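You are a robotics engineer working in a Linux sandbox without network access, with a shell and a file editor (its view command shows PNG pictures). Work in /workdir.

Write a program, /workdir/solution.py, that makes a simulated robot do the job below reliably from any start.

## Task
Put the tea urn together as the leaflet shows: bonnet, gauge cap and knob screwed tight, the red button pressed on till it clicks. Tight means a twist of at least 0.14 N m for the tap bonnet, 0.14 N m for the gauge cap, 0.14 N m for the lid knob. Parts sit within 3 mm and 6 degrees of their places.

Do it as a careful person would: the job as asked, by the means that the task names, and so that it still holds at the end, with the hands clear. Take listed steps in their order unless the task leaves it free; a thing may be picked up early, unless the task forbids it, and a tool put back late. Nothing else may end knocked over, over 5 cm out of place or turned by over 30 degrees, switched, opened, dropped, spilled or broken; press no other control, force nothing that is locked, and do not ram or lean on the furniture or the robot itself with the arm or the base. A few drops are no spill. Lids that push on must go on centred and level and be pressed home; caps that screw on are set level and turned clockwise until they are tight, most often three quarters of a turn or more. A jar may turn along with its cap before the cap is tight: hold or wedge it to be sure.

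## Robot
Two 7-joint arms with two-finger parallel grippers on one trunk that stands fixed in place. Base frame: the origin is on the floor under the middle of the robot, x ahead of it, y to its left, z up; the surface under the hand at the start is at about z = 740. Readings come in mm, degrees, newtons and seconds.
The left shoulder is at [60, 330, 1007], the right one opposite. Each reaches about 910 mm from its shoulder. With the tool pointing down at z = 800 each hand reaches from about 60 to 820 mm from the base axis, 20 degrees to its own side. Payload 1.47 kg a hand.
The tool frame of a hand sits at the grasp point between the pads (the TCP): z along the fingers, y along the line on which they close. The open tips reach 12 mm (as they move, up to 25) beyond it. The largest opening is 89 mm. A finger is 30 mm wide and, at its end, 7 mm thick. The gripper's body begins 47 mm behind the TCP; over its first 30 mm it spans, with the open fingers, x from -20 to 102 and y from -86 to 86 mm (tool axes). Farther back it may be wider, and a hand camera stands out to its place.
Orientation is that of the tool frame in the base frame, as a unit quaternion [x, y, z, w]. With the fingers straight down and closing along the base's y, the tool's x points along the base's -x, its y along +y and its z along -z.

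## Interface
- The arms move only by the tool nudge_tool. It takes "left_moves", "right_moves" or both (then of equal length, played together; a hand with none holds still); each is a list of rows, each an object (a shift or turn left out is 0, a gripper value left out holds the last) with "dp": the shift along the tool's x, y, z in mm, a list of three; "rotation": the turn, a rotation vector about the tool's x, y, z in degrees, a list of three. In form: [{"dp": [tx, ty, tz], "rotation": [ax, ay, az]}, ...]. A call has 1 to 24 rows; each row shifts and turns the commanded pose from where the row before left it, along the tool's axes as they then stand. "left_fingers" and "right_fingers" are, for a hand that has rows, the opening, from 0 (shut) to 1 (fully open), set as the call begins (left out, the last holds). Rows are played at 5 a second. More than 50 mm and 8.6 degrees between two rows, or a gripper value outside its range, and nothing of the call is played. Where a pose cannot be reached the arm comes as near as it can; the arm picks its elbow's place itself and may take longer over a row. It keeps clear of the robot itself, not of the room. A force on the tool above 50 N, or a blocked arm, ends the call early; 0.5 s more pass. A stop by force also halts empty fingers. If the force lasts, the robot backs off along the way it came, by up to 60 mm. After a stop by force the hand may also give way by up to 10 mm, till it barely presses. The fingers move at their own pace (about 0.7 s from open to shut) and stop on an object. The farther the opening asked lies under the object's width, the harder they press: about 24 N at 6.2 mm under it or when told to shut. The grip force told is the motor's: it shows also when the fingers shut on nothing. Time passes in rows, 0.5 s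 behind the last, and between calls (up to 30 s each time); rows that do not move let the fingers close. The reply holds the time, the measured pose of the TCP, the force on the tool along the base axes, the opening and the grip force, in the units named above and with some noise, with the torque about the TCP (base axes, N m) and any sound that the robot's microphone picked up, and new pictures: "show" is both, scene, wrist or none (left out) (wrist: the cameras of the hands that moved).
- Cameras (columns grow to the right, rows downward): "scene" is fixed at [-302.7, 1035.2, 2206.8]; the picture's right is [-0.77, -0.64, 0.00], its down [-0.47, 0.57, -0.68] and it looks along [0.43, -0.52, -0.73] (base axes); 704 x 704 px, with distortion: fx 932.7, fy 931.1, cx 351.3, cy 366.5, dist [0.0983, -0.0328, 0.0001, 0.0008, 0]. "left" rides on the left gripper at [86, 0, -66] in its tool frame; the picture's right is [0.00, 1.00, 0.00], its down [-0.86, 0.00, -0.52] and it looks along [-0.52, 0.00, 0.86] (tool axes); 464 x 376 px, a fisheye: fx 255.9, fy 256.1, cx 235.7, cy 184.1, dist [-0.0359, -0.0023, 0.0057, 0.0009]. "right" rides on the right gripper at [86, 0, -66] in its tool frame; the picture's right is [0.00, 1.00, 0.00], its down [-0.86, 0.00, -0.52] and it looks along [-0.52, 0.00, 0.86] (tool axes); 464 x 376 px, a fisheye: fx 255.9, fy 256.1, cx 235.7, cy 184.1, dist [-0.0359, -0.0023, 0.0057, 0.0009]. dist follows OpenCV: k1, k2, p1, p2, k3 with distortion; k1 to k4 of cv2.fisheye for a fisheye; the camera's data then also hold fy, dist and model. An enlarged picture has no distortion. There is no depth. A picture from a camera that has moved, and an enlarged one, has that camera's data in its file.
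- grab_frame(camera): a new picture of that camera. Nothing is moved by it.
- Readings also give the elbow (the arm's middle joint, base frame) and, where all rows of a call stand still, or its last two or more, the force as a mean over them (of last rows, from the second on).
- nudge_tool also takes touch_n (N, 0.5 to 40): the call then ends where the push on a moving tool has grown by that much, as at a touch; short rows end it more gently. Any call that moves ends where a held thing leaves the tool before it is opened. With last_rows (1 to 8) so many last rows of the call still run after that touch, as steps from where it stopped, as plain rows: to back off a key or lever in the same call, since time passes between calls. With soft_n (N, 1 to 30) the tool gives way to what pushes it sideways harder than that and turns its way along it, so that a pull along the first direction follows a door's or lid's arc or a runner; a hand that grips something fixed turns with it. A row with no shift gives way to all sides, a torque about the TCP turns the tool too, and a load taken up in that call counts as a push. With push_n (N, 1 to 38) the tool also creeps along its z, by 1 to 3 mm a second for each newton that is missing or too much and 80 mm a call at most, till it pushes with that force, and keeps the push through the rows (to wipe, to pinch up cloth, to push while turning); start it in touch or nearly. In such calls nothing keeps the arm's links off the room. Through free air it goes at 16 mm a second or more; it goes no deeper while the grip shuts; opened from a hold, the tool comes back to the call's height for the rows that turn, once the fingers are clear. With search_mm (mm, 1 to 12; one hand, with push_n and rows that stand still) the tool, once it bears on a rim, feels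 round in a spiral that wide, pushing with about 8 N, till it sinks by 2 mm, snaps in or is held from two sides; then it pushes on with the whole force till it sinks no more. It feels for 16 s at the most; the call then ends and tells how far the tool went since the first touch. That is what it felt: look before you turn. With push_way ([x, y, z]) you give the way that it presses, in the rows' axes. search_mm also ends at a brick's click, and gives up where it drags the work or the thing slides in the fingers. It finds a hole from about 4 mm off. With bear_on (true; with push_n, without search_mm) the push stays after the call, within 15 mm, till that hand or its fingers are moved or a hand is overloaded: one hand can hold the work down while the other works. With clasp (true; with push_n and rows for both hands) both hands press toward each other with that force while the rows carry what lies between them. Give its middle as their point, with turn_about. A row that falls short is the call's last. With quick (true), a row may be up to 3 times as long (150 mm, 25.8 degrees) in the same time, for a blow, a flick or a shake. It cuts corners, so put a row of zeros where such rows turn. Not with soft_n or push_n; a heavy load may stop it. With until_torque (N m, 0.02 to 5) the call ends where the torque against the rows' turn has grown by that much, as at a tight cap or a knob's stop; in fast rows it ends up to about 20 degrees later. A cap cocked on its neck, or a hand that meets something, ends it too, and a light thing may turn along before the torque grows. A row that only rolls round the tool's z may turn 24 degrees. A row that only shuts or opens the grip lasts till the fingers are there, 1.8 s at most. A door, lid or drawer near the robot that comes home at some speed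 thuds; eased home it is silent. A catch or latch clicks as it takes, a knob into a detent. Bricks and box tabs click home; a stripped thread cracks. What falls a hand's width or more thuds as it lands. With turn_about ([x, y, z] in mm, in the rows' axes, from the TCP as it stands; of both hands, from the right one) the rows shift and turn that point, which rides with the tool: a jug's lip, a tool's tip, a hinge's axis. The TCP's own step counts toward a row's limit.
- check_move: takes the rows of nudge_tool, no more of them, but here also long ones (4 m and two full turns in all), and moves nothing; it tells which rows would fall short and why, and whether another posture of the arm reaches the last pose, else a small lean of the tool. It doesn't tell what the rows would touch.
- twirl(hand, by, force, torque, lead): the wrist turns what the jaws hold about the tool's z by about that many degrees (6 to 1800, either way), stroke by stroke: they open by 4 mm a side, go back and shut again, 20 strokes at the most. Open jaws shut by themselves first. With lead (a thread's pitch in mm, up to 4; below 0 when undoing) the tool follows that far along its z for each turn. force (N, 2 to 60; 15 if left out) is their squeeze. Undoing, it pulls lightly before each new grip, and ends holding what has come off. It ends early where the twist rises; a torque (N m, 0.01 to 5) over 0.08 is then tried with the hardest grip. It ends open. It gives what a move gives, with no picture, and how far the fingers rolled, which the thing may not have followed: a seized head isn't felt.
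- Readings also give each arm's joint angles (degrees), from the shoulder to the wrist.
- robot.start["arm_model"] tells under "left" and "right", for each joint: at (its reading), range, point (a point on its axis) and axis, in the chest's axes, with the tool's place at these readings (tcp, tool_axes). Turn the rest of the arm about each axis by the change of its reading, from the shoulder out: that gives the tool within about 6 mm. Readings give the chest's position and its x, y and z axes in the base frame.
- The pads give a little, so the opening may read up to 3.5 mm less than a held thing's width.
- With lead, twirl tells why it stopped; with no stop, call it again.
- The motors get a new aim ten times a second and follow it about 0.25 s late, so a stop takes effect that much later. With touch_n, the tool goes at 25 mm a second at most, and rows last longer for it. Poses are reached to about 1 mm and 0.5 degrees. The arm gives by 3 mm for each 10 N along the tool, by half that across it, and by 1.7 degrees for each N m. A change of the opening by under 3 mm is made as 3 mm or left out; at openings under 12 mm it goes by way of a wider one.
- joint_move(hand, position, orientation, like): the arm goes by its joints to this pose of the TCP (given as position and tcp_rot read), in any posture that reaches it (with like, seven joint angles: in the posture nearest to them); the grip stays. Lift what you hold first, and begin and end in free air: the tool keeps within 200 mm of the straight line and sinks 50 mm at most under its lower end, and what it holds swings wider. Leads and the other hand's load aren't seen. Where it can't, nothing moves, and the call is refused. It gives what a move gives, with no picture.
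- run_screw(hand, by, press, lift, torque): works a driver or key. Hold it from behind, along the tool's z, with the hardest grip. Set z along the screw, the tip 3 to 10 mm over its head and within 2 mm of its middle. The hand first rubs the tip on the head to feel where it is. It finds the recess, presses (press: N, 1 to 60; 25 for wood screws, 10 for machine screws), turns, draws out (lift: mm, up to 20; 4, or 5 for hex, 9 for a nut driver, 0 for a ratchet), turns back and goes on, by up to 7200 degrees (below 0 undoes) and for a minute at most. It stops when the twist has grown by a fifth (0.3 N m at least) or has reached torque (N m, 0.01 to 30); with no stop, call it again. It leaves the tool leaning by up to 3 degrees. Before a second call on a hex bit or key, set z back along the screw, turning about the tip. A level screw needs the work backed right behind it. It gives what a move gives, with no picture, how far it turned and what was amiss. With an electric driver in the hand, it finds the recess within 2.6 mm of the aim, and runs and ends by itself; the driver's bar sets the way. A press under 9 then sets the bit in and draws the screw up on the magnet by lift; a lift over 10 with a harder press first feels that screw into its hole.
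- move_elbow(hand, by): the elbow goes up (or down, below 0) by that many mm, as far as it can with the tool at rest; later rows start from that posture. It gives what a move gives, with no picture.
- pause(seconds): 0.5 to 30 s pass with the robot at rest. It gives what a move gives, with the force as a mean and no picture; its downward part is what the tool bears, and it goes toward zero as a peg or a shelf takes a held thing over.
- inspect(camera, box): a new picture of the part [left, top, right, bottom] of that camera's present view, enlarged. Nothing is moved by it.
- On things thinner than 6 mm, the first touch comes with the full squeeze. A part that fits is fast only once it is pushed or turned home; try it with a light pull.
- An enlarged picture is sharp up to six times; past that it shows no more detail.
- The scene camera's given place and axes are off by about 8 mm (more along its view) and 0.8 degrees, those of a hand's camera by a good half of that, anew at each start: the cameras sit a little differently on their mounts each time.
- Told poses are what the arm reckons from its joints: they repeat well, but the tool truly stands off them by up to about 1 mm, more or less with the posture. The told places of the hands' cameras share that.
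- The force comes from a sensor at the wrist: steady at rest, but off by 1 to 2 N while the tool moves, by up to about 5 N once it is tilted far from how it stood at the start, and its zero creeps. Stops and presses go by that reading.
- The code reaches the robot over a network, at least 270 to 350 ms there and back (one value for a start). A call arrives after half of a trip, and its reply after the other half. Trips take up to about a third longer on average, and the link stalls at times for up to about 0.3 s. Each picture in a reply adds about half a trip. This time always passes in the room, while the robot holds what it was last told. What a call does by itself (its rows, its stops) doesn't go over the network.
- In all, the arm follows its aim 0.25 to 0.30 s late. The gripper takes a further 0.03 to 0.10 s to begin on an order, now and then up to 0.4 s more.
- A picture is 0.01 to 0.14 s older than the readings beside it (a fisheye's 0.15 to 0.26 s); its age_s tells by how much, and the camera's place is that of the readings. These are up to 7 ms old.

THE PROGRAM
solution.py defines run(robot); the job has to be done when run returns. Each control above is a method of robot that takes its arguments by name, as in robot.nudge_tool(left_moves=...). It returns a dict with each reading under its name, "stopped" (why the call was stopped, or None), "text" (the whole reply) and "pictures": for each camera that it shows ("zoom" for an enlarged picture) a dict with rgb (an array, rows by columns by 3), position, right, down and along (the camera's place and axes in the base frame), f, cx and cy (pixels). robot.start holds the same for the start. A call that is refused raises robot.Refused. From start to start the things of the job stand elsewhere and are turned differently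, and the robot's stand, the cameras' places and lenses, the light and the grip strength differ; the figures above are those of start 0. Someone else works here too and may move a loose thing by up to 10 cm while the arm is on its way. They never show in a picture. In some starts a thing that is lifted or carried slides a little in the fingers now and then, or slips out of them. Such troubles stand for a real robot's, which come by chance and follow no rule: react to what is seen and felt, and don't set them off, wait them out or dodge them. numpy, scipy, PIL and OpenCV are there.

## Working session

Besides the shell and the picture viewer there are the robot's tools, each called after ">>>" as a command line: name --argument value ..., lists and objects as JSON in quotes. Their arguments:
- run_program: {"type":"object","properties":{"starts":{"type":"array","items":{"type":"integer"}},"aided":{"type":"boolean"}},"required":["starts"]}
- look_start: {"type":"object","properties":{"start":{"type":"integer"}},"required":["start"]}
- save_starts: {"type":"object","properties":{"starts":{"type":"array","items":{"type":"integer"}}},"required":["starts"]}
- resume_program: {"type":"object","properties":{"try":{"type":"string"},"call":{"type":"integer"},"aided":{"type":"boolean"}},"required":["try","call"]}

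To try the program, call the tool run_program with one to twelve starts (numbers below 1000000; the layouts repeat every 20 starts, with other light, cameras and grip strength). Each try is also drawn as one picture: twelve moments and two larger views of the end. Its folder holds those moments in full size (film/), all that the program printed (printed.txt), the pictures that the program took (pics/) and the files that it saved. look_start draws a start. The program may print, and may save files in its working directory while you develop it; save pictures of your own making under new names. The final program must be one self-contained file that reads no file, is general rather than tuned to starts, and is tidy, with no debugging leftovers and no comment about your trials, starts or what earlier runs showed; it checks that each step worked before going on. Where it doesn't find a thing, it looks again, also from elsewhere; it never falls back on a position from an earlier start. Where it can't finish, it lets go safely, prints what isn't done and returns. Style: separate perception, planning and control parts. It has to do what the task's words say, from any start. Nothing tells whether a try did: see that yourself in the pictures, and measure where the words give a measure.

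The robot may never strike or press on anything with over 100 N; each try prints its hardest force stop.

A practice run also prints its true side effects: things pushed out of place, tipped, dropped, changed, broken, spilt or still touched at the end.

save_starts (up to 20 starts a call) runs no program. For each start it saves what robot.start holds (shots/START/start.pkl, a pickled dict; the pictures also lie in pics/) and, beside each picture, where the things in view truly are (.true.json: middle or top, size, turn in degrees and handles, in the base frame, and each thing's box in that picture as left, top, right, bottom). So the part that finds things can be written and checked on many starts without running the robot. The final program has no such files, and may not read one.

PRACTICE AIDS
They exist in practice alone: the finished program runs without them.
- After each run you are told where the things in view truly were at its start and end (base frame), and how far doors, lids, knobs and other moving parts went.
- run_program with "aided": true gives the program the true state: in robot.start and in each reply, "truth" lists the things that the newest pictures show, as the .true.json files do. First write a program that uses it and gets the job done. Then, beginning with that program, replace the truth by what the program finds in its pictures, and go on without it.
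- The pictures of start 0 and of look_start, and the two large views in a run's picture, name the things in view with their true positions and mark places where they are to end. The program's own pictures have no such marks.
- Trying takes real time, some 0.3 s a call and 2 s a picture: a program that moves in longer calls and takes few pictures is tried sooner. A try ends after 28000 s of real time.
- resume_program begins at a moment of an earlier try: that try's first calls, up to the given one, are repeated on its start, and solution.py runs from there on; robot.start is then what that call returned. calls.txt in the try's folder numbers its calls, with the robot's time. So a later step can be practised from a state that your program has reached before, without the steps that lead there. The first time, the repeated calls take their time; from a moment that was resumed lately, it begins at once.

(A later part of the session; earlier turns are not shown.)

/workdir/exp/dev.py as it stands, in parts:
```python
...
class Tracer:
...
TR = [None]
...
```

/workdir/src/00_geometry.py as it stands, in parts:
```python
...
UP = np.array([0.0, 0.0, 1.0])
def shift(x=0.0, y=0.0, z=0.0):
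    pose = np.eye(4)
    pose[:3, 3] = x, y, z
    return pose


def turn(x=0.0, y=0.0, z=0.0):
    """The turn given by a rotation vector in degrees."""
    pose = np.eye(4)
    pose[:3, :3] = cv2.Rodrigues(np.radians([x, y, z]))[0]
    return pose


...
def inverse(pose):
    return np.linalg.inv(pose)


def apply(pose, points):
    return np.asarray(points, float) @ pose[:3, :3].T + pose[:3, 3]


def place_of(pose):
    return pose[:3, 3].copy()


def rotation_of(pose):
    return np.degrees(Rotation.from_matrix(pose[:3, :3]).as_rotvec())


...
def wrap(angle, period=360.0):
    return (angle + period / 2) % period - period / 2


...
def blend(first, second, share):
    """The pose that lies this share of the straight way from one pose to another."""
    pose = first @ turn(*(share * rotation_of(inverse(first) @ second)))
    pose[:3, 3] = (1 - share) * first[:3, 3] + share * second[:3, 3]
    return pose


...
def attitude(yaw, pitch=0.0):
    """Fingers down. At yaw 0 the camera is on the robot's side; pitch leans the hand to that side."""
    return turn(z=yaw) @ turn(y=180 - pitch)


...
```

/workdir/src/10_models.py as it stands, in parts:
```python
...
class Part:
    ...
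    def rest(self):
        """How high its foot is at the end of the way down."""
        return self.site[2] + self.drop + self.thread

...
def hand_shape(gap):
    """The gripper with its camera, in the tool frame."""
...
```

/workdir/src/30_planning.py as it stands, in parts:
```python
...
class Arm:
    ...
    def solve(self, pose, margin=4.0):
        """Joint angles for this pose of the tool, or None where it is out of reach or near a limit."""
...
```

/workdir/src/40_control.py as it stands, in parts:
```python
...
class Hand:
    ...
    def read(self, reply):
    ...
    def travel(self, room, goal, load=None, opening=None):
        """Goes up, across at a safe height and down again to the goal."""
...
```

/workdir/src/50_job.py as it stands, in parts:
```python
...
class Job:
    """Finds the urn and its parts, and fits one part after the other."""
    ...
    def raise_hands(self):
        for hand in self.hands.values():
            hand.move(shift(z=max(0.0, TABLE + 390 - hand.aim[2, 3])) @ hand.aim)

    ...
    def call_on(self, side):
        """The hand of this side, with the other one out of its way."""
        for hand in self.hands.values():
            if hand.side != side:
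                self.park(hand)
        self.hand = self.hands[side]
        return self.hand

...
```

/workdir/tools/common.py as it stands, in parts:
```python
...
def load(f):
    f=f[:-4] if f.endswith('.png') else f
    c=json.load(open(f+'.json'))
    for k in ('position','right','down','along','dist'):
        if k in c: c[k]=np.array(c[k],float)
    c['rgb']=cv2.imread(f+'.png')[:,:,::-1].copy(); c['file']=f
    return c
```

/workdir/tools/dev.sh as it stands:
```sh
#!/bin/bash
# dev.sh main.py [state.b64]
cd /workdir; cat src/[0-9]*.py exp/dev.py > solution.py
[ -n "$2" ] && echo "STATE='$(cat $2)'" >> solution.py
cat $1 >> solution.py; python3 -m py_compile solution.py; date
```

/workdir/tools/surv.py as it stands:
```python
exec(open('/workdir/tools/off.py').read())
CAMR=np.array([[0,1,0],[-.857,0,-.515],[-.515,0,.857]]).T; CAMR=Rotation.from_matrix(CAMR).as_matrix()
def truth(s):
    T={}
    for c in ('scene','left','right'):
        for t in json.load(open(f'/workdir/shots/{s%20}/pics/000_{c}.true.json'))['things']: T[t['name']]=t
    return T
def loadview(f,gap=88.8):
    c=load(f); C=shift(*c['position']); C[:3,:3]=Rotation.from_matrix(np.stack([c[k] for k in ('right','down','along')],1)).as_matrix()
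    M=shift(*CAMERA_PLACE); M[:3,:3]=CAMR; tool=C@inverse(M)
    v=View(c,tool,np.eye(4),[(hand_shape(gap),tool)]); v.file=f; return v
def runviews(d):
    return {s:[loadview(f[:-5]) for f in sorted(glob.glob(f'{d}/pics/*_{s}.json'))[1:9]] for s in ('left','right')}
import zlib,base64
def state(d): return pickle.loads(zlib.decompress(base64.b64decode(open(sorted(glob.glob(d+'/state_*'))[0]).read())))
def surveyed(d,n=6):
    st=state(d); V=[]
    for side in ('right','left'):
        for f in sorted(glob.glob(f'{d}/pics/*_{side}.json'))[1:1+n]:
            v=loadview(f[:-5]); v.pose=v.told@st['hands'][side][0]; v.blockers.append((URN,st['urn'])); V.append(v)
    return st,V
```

View /tmp/m.png

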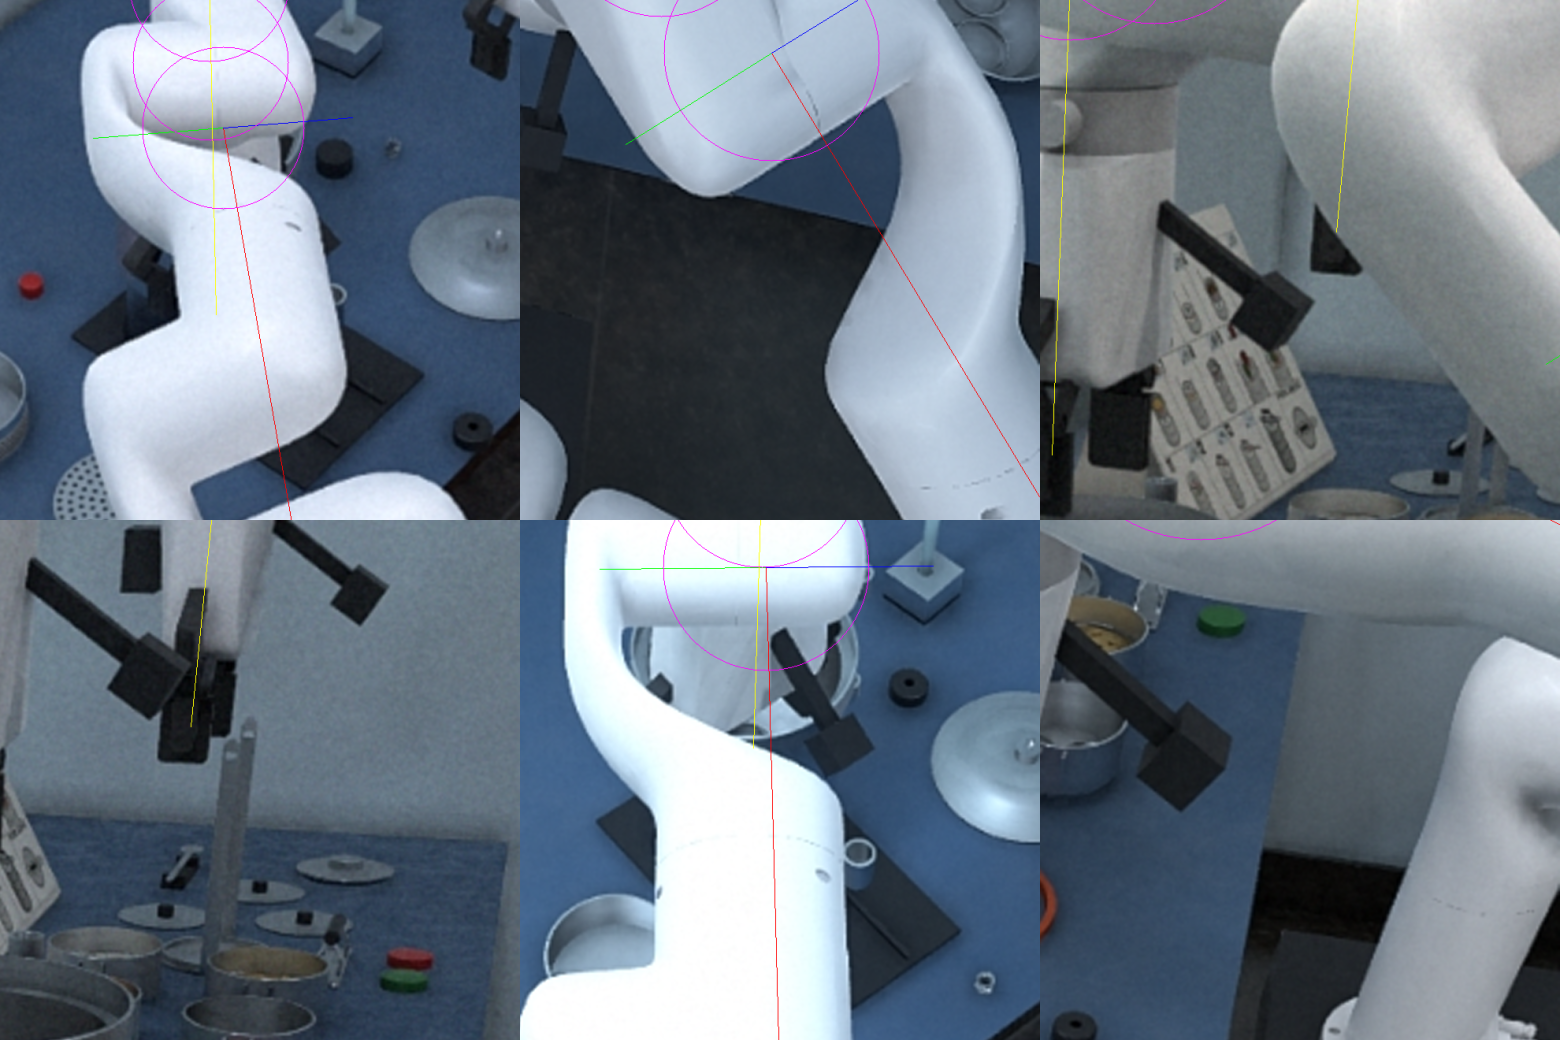

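```bash
cd /workdir; cat > exp/c1.py <<'E'

def run(robot):
    TR[0] = Tracer(robot); job = Job(TR[0]); job.raise_hands(); hand = job.call_on('left')
    hand.travel(job.room, shift(450, 300, 1060) @ attitude(150)); hand.rest(); out = []
    rng = np.random.default_rng(int(abs(robot.start['left_position'][0])))
    while len(out) < 150:
        r, az, yaw, pitch = rng.uniform(150, 300), rng.uniform(-70, 45), rng.uniform(10, 350), rng.choice([0, 0, 15, 30])
        T = shift(60 + r * math.cos(math.radians(az)), 330 + r * math.sin(math.radians(az)), 755) @ attitude(az + yaw, pitch)
        j = hand.arm.solve(T)
        if j is None or T[0, 3] < 190: continue
        mid = shift(450, 300, 1060) @ attitude(az + yaw)
        path = [hand.pose, blend(hand.pose, mid, 0) @ turn(z=-(az + yaw - 150) / 2), mid, shift(z=280) @ T, shift(z=100) @ T, T]
        rows = [{'dp': place_of(inverse(a) @ b).tolist(), 'rotation': rotation_of(inverse(a) @ b).tolist()} for a, b in zip(path, path[1:])]
        try: text = robot.check_move(left_moves=rows)['text']
        except robot.Refused as e: text = 'REFUSED ' + str(e)
        out.append((r, az, yaw, pitch, T, j, text))
    pickle.dump(out, open('checks.pkl', 'wb'))
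E
tools/dev.sh exp/c1.py
```

```text
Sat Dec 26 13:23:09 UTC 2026
```

>>> run_program --starts '[0,12]'

```text
start 0: the program ran to its end; ended at 65 s after 155 calls; force stops 0; side effects: none; picture: runs/018_start0/film.png
truly, at the start (base frame, mm): drip pan middle [683.0, 403.0, 750.0], turned 112.0 degrees; drip grid middle [343.0, 351.0, 753.0], turned -9.0 degrees; tap plunger middle [479.0, 464.0, 763.0], turned -73.0 degrees; tap spring middle [573.0, -245.0, 746.0], turned 177.0 degrees; gauge tube middle [694.0, -327.0, 822.0], turned -84.0 degrees; pump stem middle [431.0, 355.0, 801.0], turned -149.0 degrees; leaf basket middle [645.0, 268.0, 762.0], turned 28.0 degrees; white filter disc middle [344.0, 230.0, 756.0], turned 2.0 degrees; water spreader middle [485.0, 243.0, 748.0], turned -90.0 degrees; sealing ring middle [425.0, -421.0, 745.0], turned -96.0 degrees; urn lid middle [413.0, -193.0, 759.0], turned -15.0 degrees; tap bonnet middle [302.0, -5.0, 748.0], turned 59.0 degrees; red tap button middle [712.0, 115.0, 747.0], turned 52.0 degrees; gauge cap middle [747.0, -434.0, 754.0], turned -143.0 degrees; lid knob middle [603.0, -192.0, 751.0], turned -129.0 degrees; tea urn middle [510.0, 32.0, 868.0], turned -90.0 degrees
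truly, at the end (base frame, mm): drip pan middle [683.0, 403.0, 750.0], turned 112.0 degrees; drip grid middle [343.0, 351.0, 753.0], turned -9.0 degrees; tap plunger middle [479.0, 464.0, 763.0], turned -73.0 degrees; tap spring middle [573.0, -245.0, 746.0], turned 177.0 degrees; gauge tube middle [694.0, -327.0, 822.0], turned -84.0 degrees; pump stem middle [431.0, 355.0, 801.0], turned -149.0 degrees; leaf basket middle [645.0, 268.0, 762.0], turned 28.0 degrees; white filter disc middle [344.0, 230.0, 756.0], turned 2.0 degrees; water spreader middle [485.0, 243.0, 748.0], turned -90.0 degrees; sealing ring middle [425.0, -421.0, 745.0], turned -96.0 degrees; urn lid middle [413.0, -193.0, 759.0], turned -15.0 degrees; tap bonnet middle [302.0, -5.0, 748.0], turned 59.0 degrees; red tap button middle [712.0, 115.0, 747.0], turned 52.0 degrees; gauge cap middle [747.0, -434.0, 754.0], turned -143.0 degrees; lid knob middle [603.0, -192.0, 751.0], turned -129.0 degrees; tea urn middle [510.0, 32.0, 868.0], turned -90.0 degrees

start 12: the program ran to its end; ended at 67 s after 155 calls; force stops 0; side effects: none; picture: runs/018_start12/film.png
truly, at the start (base frame, mm): drip pan middle [499.0, 388.0, 750.0], turned 40.0 degrees; drip grid middle [272.0, 305.0, 753.0], turned 175.0 degrees; tap plunger middle [241.0, 170.0, 763.0], turned 6.0 degrees; tap spring middle [288.0, -269.0, 746.0], turned -138.0 degrees; gauge tube middle [585.0, -374.0, 822.0], turned -90.0 degrees; pump stem middle [299.0, 455.0, 801.0], turned -70.0 degrees; leaf basket middle [557.0, 153.0, 762.0], turned -109.0 degrees; white filter disc middle [378.0, 298.0, 756.0], turned -85.0 degrees; water spreader middle [337.0, 137.0, 748.0], turned -92.0 degrees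; sealing ring middle [341.0, -548.0, 745.0], turned 1.0 degrees; urn lid middle [437.0, -280.0, 759.0], turned -78.0 degrees; tap bonnet middle [245.0, -218.0, 748.0], turned -70.0 degrees; red tap button middle [440.0, -416.0, 747.0], turned -67.0 degrees; gauge cap middle [652.0, -200.0, 754.0], turned 44.0 degrees; lid knob middle [611.0, -498.0, 751.0], turned 164.0 degrees; tea urn middle [410.0, -68.0, 868.0], turned -90.0 degrees
truly, at the end (base frame, mm): drip pan middle [499.0, 388.0, 750.0], turned 40.0 degrees; drip grid middle [272.0, 305.0, 753.0], turned 175.0 degrees; tap plunger middle [241.0, 170.0, 763.0], turned 6.0 degrees; tap spring middle [288.0, -269.0, 746.0], turned -138.0 degrees; gauge tube middle [585.0, -374.0, 822.0], turned -90.0 degrees; pump stem middle [299.0, 455.0, 801.0], turned -70.0 degrees; leaf basket middle [557.0, 153.0, 762.0], turned -109.0 degrees; white filter disc middle [378.0, 298.0, 756.0], turned -85.0 degrees; water spreader middle [337.0, 137.0, 748.0], turned -92.0 degrees; sealing ring middle [341.0, -548.0, 745.0], turned 1.0 degrees; urn lid middle [437.0, -280.0, 759.0], turned -78.0 degrees; tap bonnet middle [245.0, -218.0, 748.0], turned -70.0 degrees; red tap button middle [440.0, -416.0, 747.0], turned -67.0 degrees; gauge cap middle [652.0, -200.0, 754.0], turned 44.0 degrees; lid knob middle [611.0, -498.0, 751.0], turned 164.0 degrees; tea urn leaflet middle [760.0, 218.0, 873.0], turned -92.0 degrees
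```

```bash
cd /workdir; python3 - <<'E'
import pickle,glob,re,collections
O=sum((pickle.load(open(f,'rb')) for f in glob.glob('runs/018*/checks.pkl')),[])
c=collections.Counter(re.sub(r'[-\d.]+','#',o[-1])[:400] for o in O)
for k,v in c.most_common(12): print(v,k)
E
```

```text
279 every row is in reach
8 left hand would fall short: row # (row #: the arm would meet the robot's body; short by # mm and # degrees; no clear posture reaches the last pose from here; it does with the tool turned by [#, #, #] degrees about the base axes)
4 left hand would fall short: row # (row #: the arm would meet the robot's body; short by # mm and # degrees; another posture of the arm reaches the last pose)
3 left hand would fall short: row #, # (row #: the arm would meet the robot's body; short by # mm and # degrees; another posture of the arm reaches the last pose)
2 left hand would fall short: row # (row #: joint # at its end (# is at the shoulder); short by # mm and # degrees; another posture of the arm reaches the last pose)
2 left hand would fall short: row #, # (row #: joint #, # at its end (# is at the shoulder); short by # mm and # degrees; another posture of the arm reaches the last pose)
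1 left hand would fall short: row #, # (row #: joint # at its end (# is at the shoulder); short by # mm and # degrees; no clear posture reaches the last pose from here; it does with the tool turned by [#, #, #] degrees about the base axes)
1 left hand would fall short: row # (row #: joint #, # at its end (# is at the shoulder); short by # mm and # degrees; another posture of the arm reaches the last pose)
```

```bash
cd /workdir; cat > /tmp/a.py <<'E'
exec(open('/workdir/tools/surv.py').read())
O=sum((pickle.load(open(f,'rb')) for f in glob.glob('runs/018*/checks.pkl')),[])
skin=hand_shape(60).skin(12); R=[]
for r,az,yaw,pitch,T,j,text in O:
    P=np.vstack([apply(T,skin)+z*UP for z in (0,50,100,150)]); P=P[P[:,2]<1080]; d=np.hypot(P[:,0]-60,P[:,1]-330).min()
    R.append((d,r,az,yaw,pitch,j,'body' in text,text))
R.sort(key=lambda x:x[0])
for i,x in enumerate(R):
    if i<24 or x[6] or 'short' in x[7]: print(i,'d %.0f r %.0f az %.0f yaw %.0f p %.0f'%x[:5],x[5].round(0),x[7][27:100])
E
python3 /tmp/a.py
```

```text
0 d 95 r 157 az -1 yaw 255 p 30 [-23. -15.   0. 176.  34.  44.  21.] 
1 d 108 r 161 az -30 yaw 247 p 30 [  8. -12.   0. 173.  30.  45.  19.] 
2 d 109 r 241 az 11 yaw 30 p 30 [ -11.  -13.    0.  175. -122.   17.  -31.]  row 4, 5 (row 4: joint 2, 4 at its end (1 is at the shoulder); short by 
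3 d 109 r 168 az 25 yaw 108 p 30 [ -2. -11.   0. 173. -33.  44. -20.] 
4 d 113 r 241 az 41 yaw 345 p 15 [-21.  -9.   0. 174.  95.  -1.  89.]  row 4, 5 (row 4: the arm would meet the robot's body; short by 23.0 mm a
5 d 113 r 241 az -50 yaw 34 p 30 [  51.  -13.    0.  176. -114.   19.  -33.]  row 4, 5 (row 4: joint 4 at its end (1 is at the shoulder); short by 9.0
6 d 113 r 245 az 40 yaw 348 p 15 [-20.  -7.   0. 172. 100.  -2.  89.]  row 4, 5 (row 4: the arm would meet the robot's body; short by 23.0 mm a
7 d 116 r 180 az -13 yaw 256 p 30 [ -9. -10.   0. 172.  36.  43.  22.] 
8 d 117 r 155 az -4 yaw 150 p 30 [ 15.  -7.   0. 168. -13.  49.  -8.] 
9 d 120 r 235 az -23 yaw 43 p 30 [ 29. -14.   0. 177. -99.  22. -36.]  row 5 (row 5: joint 4 at its end (1 is at the shoulder); short by 75.0 m
10 d 121 r 256 az 24 yaw 338 p 30 [-22.  -9.   0. 171. 136.  14.  26.]  row 4, 5 (row 4: the arm would meet the robot's body; short by 67.0 mm a
11 d 122 r 164 az 30 yaw 137 p 30 [-15.  -7.   0. 168. -19.  48. -12.] 
12 d 123 r 192 az 38 yaw 260 p 30 [-59.  -9.   0. 171.  40.  42.  24.]  row 5 (row 5: the arm would meet the robot's body; short by 6.0 mm and 0
13 d 123 r 191 az 17 yaw 101 p 30 [  4.  -9.   0. 171. -39.  42. -23.] 
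14 d 123 r 251 az -4 yaw 35 p 30 [   6.  -11.    0.  174. -112.   19.  -33.]  row 5 (row 5: joint 4 at its end (1 is at the shoulder); short by 88.0 m
15 d 124 r 242 az -17 yaw 336 p 15 [ 33. -11.   0. 176.  84.   2.  88.]  row 5 (row 5: joint 4, 7 at its end (1 is at the shoulder); short by 67.
16 d 127 r 236 az 14 yaw 313 p 30 [-21. -14.   0. 176.  93.  24.  36.]  row 5 (row 5: the arm would meet the robot's body; short by 75.0 mm and 
17 d 127 r 239 az -29 yaw 46 p 30 [ 36. -13.   0. 176. -95.  24. -36.] 
18 d 128 r 255 az -2 yaw 35 p 30 [   4.  -10.    0.  173. -112.   19.  -33.]  row 5 (row 5: the arm would meet the robot's body; short by 77.0 mm and 
19 d 129 r 263 az -37 yaw 335 p 30 [ 38.  -8.   0. 170. 131.  15.  28.]  row 4, 5 (row 4: joint 4, 7 at its end (1 is at the shoulder); short by 
20 d 130 r 234 az 42 yaw 340 p 0 [-42. -14.   0. 176.   0.  18. 160.] 
21 d 131 r 237 az -2 yaw 20 p 0 [   2.  -14.    0.  176.    0.   18. -160.] 
22 d 131 r 250 az 15 yaw 42 p 30 [ -10.  -11.    0.  174. -101.   22.  -35.] 
23 d 132 r 241 az -19 yaw 14 p 0 [  19.  -13.    0.  175.   -0.   18. -166.] 
24 d 132 r 263 az 27 yaw 31 p 30 [ -27.   -9.    0.  171. -119.   17.  -32.]  row 5 (row 5: the arm would meet the robot's body; short by 75.0 mm and 
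26 d 135 r 171 az 39 yaw 205 p 30 [-48.  -4.   0. 164.  11.  49.   7.]  row 5 (row 5: the arm would meet the robot's body; short by 6.0 mm and 0
28 d 135 r 187 az 39 yaw 245 p 30 [-58.  -7.   0. 168.  31.  45.  19.]  row 5 (row 5: the arm would meet the robot's body; short by 8.0 mm and 0
38 d 138 r 276 az -29 yaw 18 p 30 [  26.   -5.    0.  167. -142.   13.  -23.]  row 5 (row 5: the arm would meet the robot's body; short by 100.0 mm and
39 d 139 r 242 az -57 yaw 337 p 0 [ 57. -12.   0. 175.  -0.  18. 157.]  row 5 (row 5: the arm would meet the robot's body; short by 6.0 mm and 0
84 d 164 r 297 az -59 yaw 332 p 30 [ 60.  -3.   0. 164. 124.  16.  31.]  row 5 (row 5: the arm would meet the robot's body; short by 3.0 mm and 0
155 d 186 r 264 az -58 yaw 271 p 0 [ 58.  -8.   0. 171.  -0.  18.  91.]  row 5 (row 5: the arm would meet the robot's body; short by 8.0 mm and 0
235 d 215 r 270 az -61 yaw 125 p 15 [ 67.  -2.   0. 160. -21.  33. -31.]  row 5 (row 5: the arm would meet the robot's body; short by 6.0 mm and 0
286 d 244 r 277 az -61 yaw 181 p 15 [ 61.   2.   0. 155.   1.  38.   1.]  row 5 (row 5: the arm would meet the robot's body; short by 6.0 mm and 0
```

```bash
cd /workdir; cat >> /tmp/a.py <<'E'
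print()
skin=hand_shape(88.8).skin(6)
for r,az,yaw,pitch,T,j,text in sorted(O,key=lambda o:o[4][0,3]):
    P=apply(T,skin); low=P[P[:,2]<770]
    if low[:,0].min()<185: print('x %.0f y %.0f yaw %.0f p %.0f'%(*T[:2,3],wrap(az+yaw),pitch),'xmin(z<755) %.0f'%P[P[:,2]<755][:,0].min(),'xmin(z<770) %.0f'%low[:,0].min(),'zmin %.0f'%P[:,2].min(),text[text.find('short by'):][:16] if 'body' in text else '')
E
python3 /tmp/a.py | sed -n '/^$/,$p' | sort -k10,10n | head -48; python3 -c "
import pickle; s=pickle.load(open('/workdir/shots/0/start.pkl','rb')); print(s['arm_model']['left']['range'])"
```

```text
x 191 y 126 yaw -80 p 0 xmin(z<755) 131 xmin(z<770) 131 zmin 743 short by 6.0 mm 
x 190 y 93 yaw 64 p 15 xmin(z<755) 133 xmin(z<770) 132 zmin 739 short by 6.0 mm 
x 192 y 438 yaw -115 p 30 xmin(z<755) 137 xmin(z<770) 134 zmin 737 short by 6.0 mm 
x 195 y 89 yaw 121 p 15 xmin(z<755) 139 xmin(z<770) 139 zmin 739 short by 6.0 mm 
x 205 y 448 yaw -76 p 30 xmin(z<755) 146 xmin(z<770) 144 zmin 737 short by 8.0 mm 
x 201 y 165 yaw -133 p 30 xmin(z<755) 150 xmin(z<770) 150 zmin 737 
x 190 y 130 yaw 30 p 0 xmin(z<755) 151 xmin(z<770) 151 zmin 743 
x 200 y 251 yaw -142 p 30 xmin(z<755) 152 xmin(z<770) 152 zmin 737 
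x 195 y 64 yaw 150 p 15 xmin(z<755) 153 xmin(z<770) 153 zmin 739 
x 209 y 230 yaw 115 p 30 xmin(z<755) 154 xmin(z<770) 151 zmin 737 
x 211 y 449 yaw -62 p 30 xmin(z<755) 154 xmin(z<770) 135 zmin 737 short by 6.0 mm 
x 201 y 65 yaw -142 p 0 xmin(z<755) 156 xmin(z<770) 156 zmin 743 
x 215 y 76 yaw -86 p 30 xmin(z<755) 156 xmin(z<770) 156 zmin 737 short by 3.0 mm 
x 200 y 106 yaw -147 p 0 xmin(z<755) 158 xmin(z<770) 158 zmin 743 short by 8.0 mm 
x 208 y 117 yaw 47 p 30 xmin(z<755) 159 xmin(z<770) 107 zmin 737 
x 213 y 78 yaw 52 p 0 xmin(z<755) 160 xmin(z<770) 160 zmin 743 
x 217 y 327 yaw -106 p 30 xmin(z<755) 160 xmin(z<770) 157 zmin 737 
x 213 y 400 yaw 133 p 30 xmin(z<755) 162 xmin(z<770) 162 zmin 737 
x 201 y 95 yaw 29 p 0 xmin(z<755) 163 xmin(z<770) 163 zmin 743 
x 221 y 243 yaw 125 p 15 xmin(z<755) 167 xmin(z<770) 167 zmin 739 
x 208 y 240 yaw 154 p 15 xmin(z<755) 169 xmin(z<770) 169 zmin 739 
x 214 y 318 yaw 146 p 30 xmin(z<755) 169 xmin(z<770) 169 zmin 737 
x 220 y 398 yaw -133 p 30 xmin(z<755) 169 xmin(z<770) 169 zmin 737 
x 227 y 115 yaw -112 p 0 xmin(z<755) 169 xmin(z<770) 169 zmin 743 
x 221 y 269 yaw 133 p 30 xmin(z<755) 170 xmin(z<770) 170 zmin 737 
x 203 y 412 yaw 166 p 30 xmin(z<755) 171 xmin(z<770) 171 zmin 737 
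x 224 y 404 yaw -128 p 30 xmin(z<755) 171 xmin(z<770) 171 zmin 737 
x 230 y 112 yaw 106 p 15 xmin(z<755) 171 xmin(z<770) 171 zmin 739 
x 226 y 163 yaw 122 p 30 xmin(z<755) 172 xmin(z<770) 171 zmin 737 
x 196 y 79 yaw 7 p 30 xmin(z<755) 173 xmin(z<770) 61 zmin 737 
x 216 y 109 yaw 36 p 0 xmin(z<755) 173 xmin(z<770) 173 zmin 743 
x 231 y 108 yaw 119 p 0 xmin(z<755) 175 xmin(z<770) 175 zmin 743 
x 211 y 122 yaw 24 p 15 xmin(z<755) 176 xmin(z<770) 172 zmin 739 
x 235 y 126 yaw -70 p 15 xmin(z<755) 176 xmin(z<770) 175 zmin 739 
x 229 y 112 yaw 51 p 30 xmin(z<755) 177 xmin(z<770) 134 zmin 737 
x 232 y 89 yaw -118 p 30 xmin(z<755) 177 xmin(z<770) 175 zmin 737 
x 216 y 148 yaw 28 p 0 xmin(z<755) 178 xmin(z<770) 178 zmin 743 
x 231 y 189 yaw 131 p 30 xmin(z<755) 179 xmin(z<770) 179 zmin 737 
x 237 y 101 yaw 88 p 0 xmin(z<755) 179 xmin(z<770) 179 zmin 743 
x 218 y 361 yaw -159 p 30 xmin(z<755) 180 xmin(z<770) 180 zmin 737 
x 239 y 478 yaw -75 p 30 xmin(z<755) 180 xmin(z<770) 178 zmin 737 
x 221 y 89 yaw 32 p 0 xmin(z<755) 181 xmin(z<770) 181 zmin 743 
x 232 y 278 yaw 134 p 30 xmin(z<755) 181 xmin(z<770) 181 zmin 737 
x 236 y 291 yaw -117 p 30 xmin(z<755) 181 xmin(z<770) 179 zmin 737 
x 215 y 146 yaw -15 p 30 xmin(z<755) 185 xmin(z<770) 82 zmin 737 
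x 244 y 478 yaw -81 p 15 xmin(z<755) 185 xmin(z<770) 185 zmin 739 
x 244 y 489 yaw -105 p 15 xmin(z<755) 185 xmin(z<770) 185 zmin 739 
[[-175.0, 175.0], [-116.0, 118.0], [-175.0, 175.0], [-3.0, 181.0], [-175.0, 175.0], [-95.0, 178.0], [-175.0, 175.0]]
```

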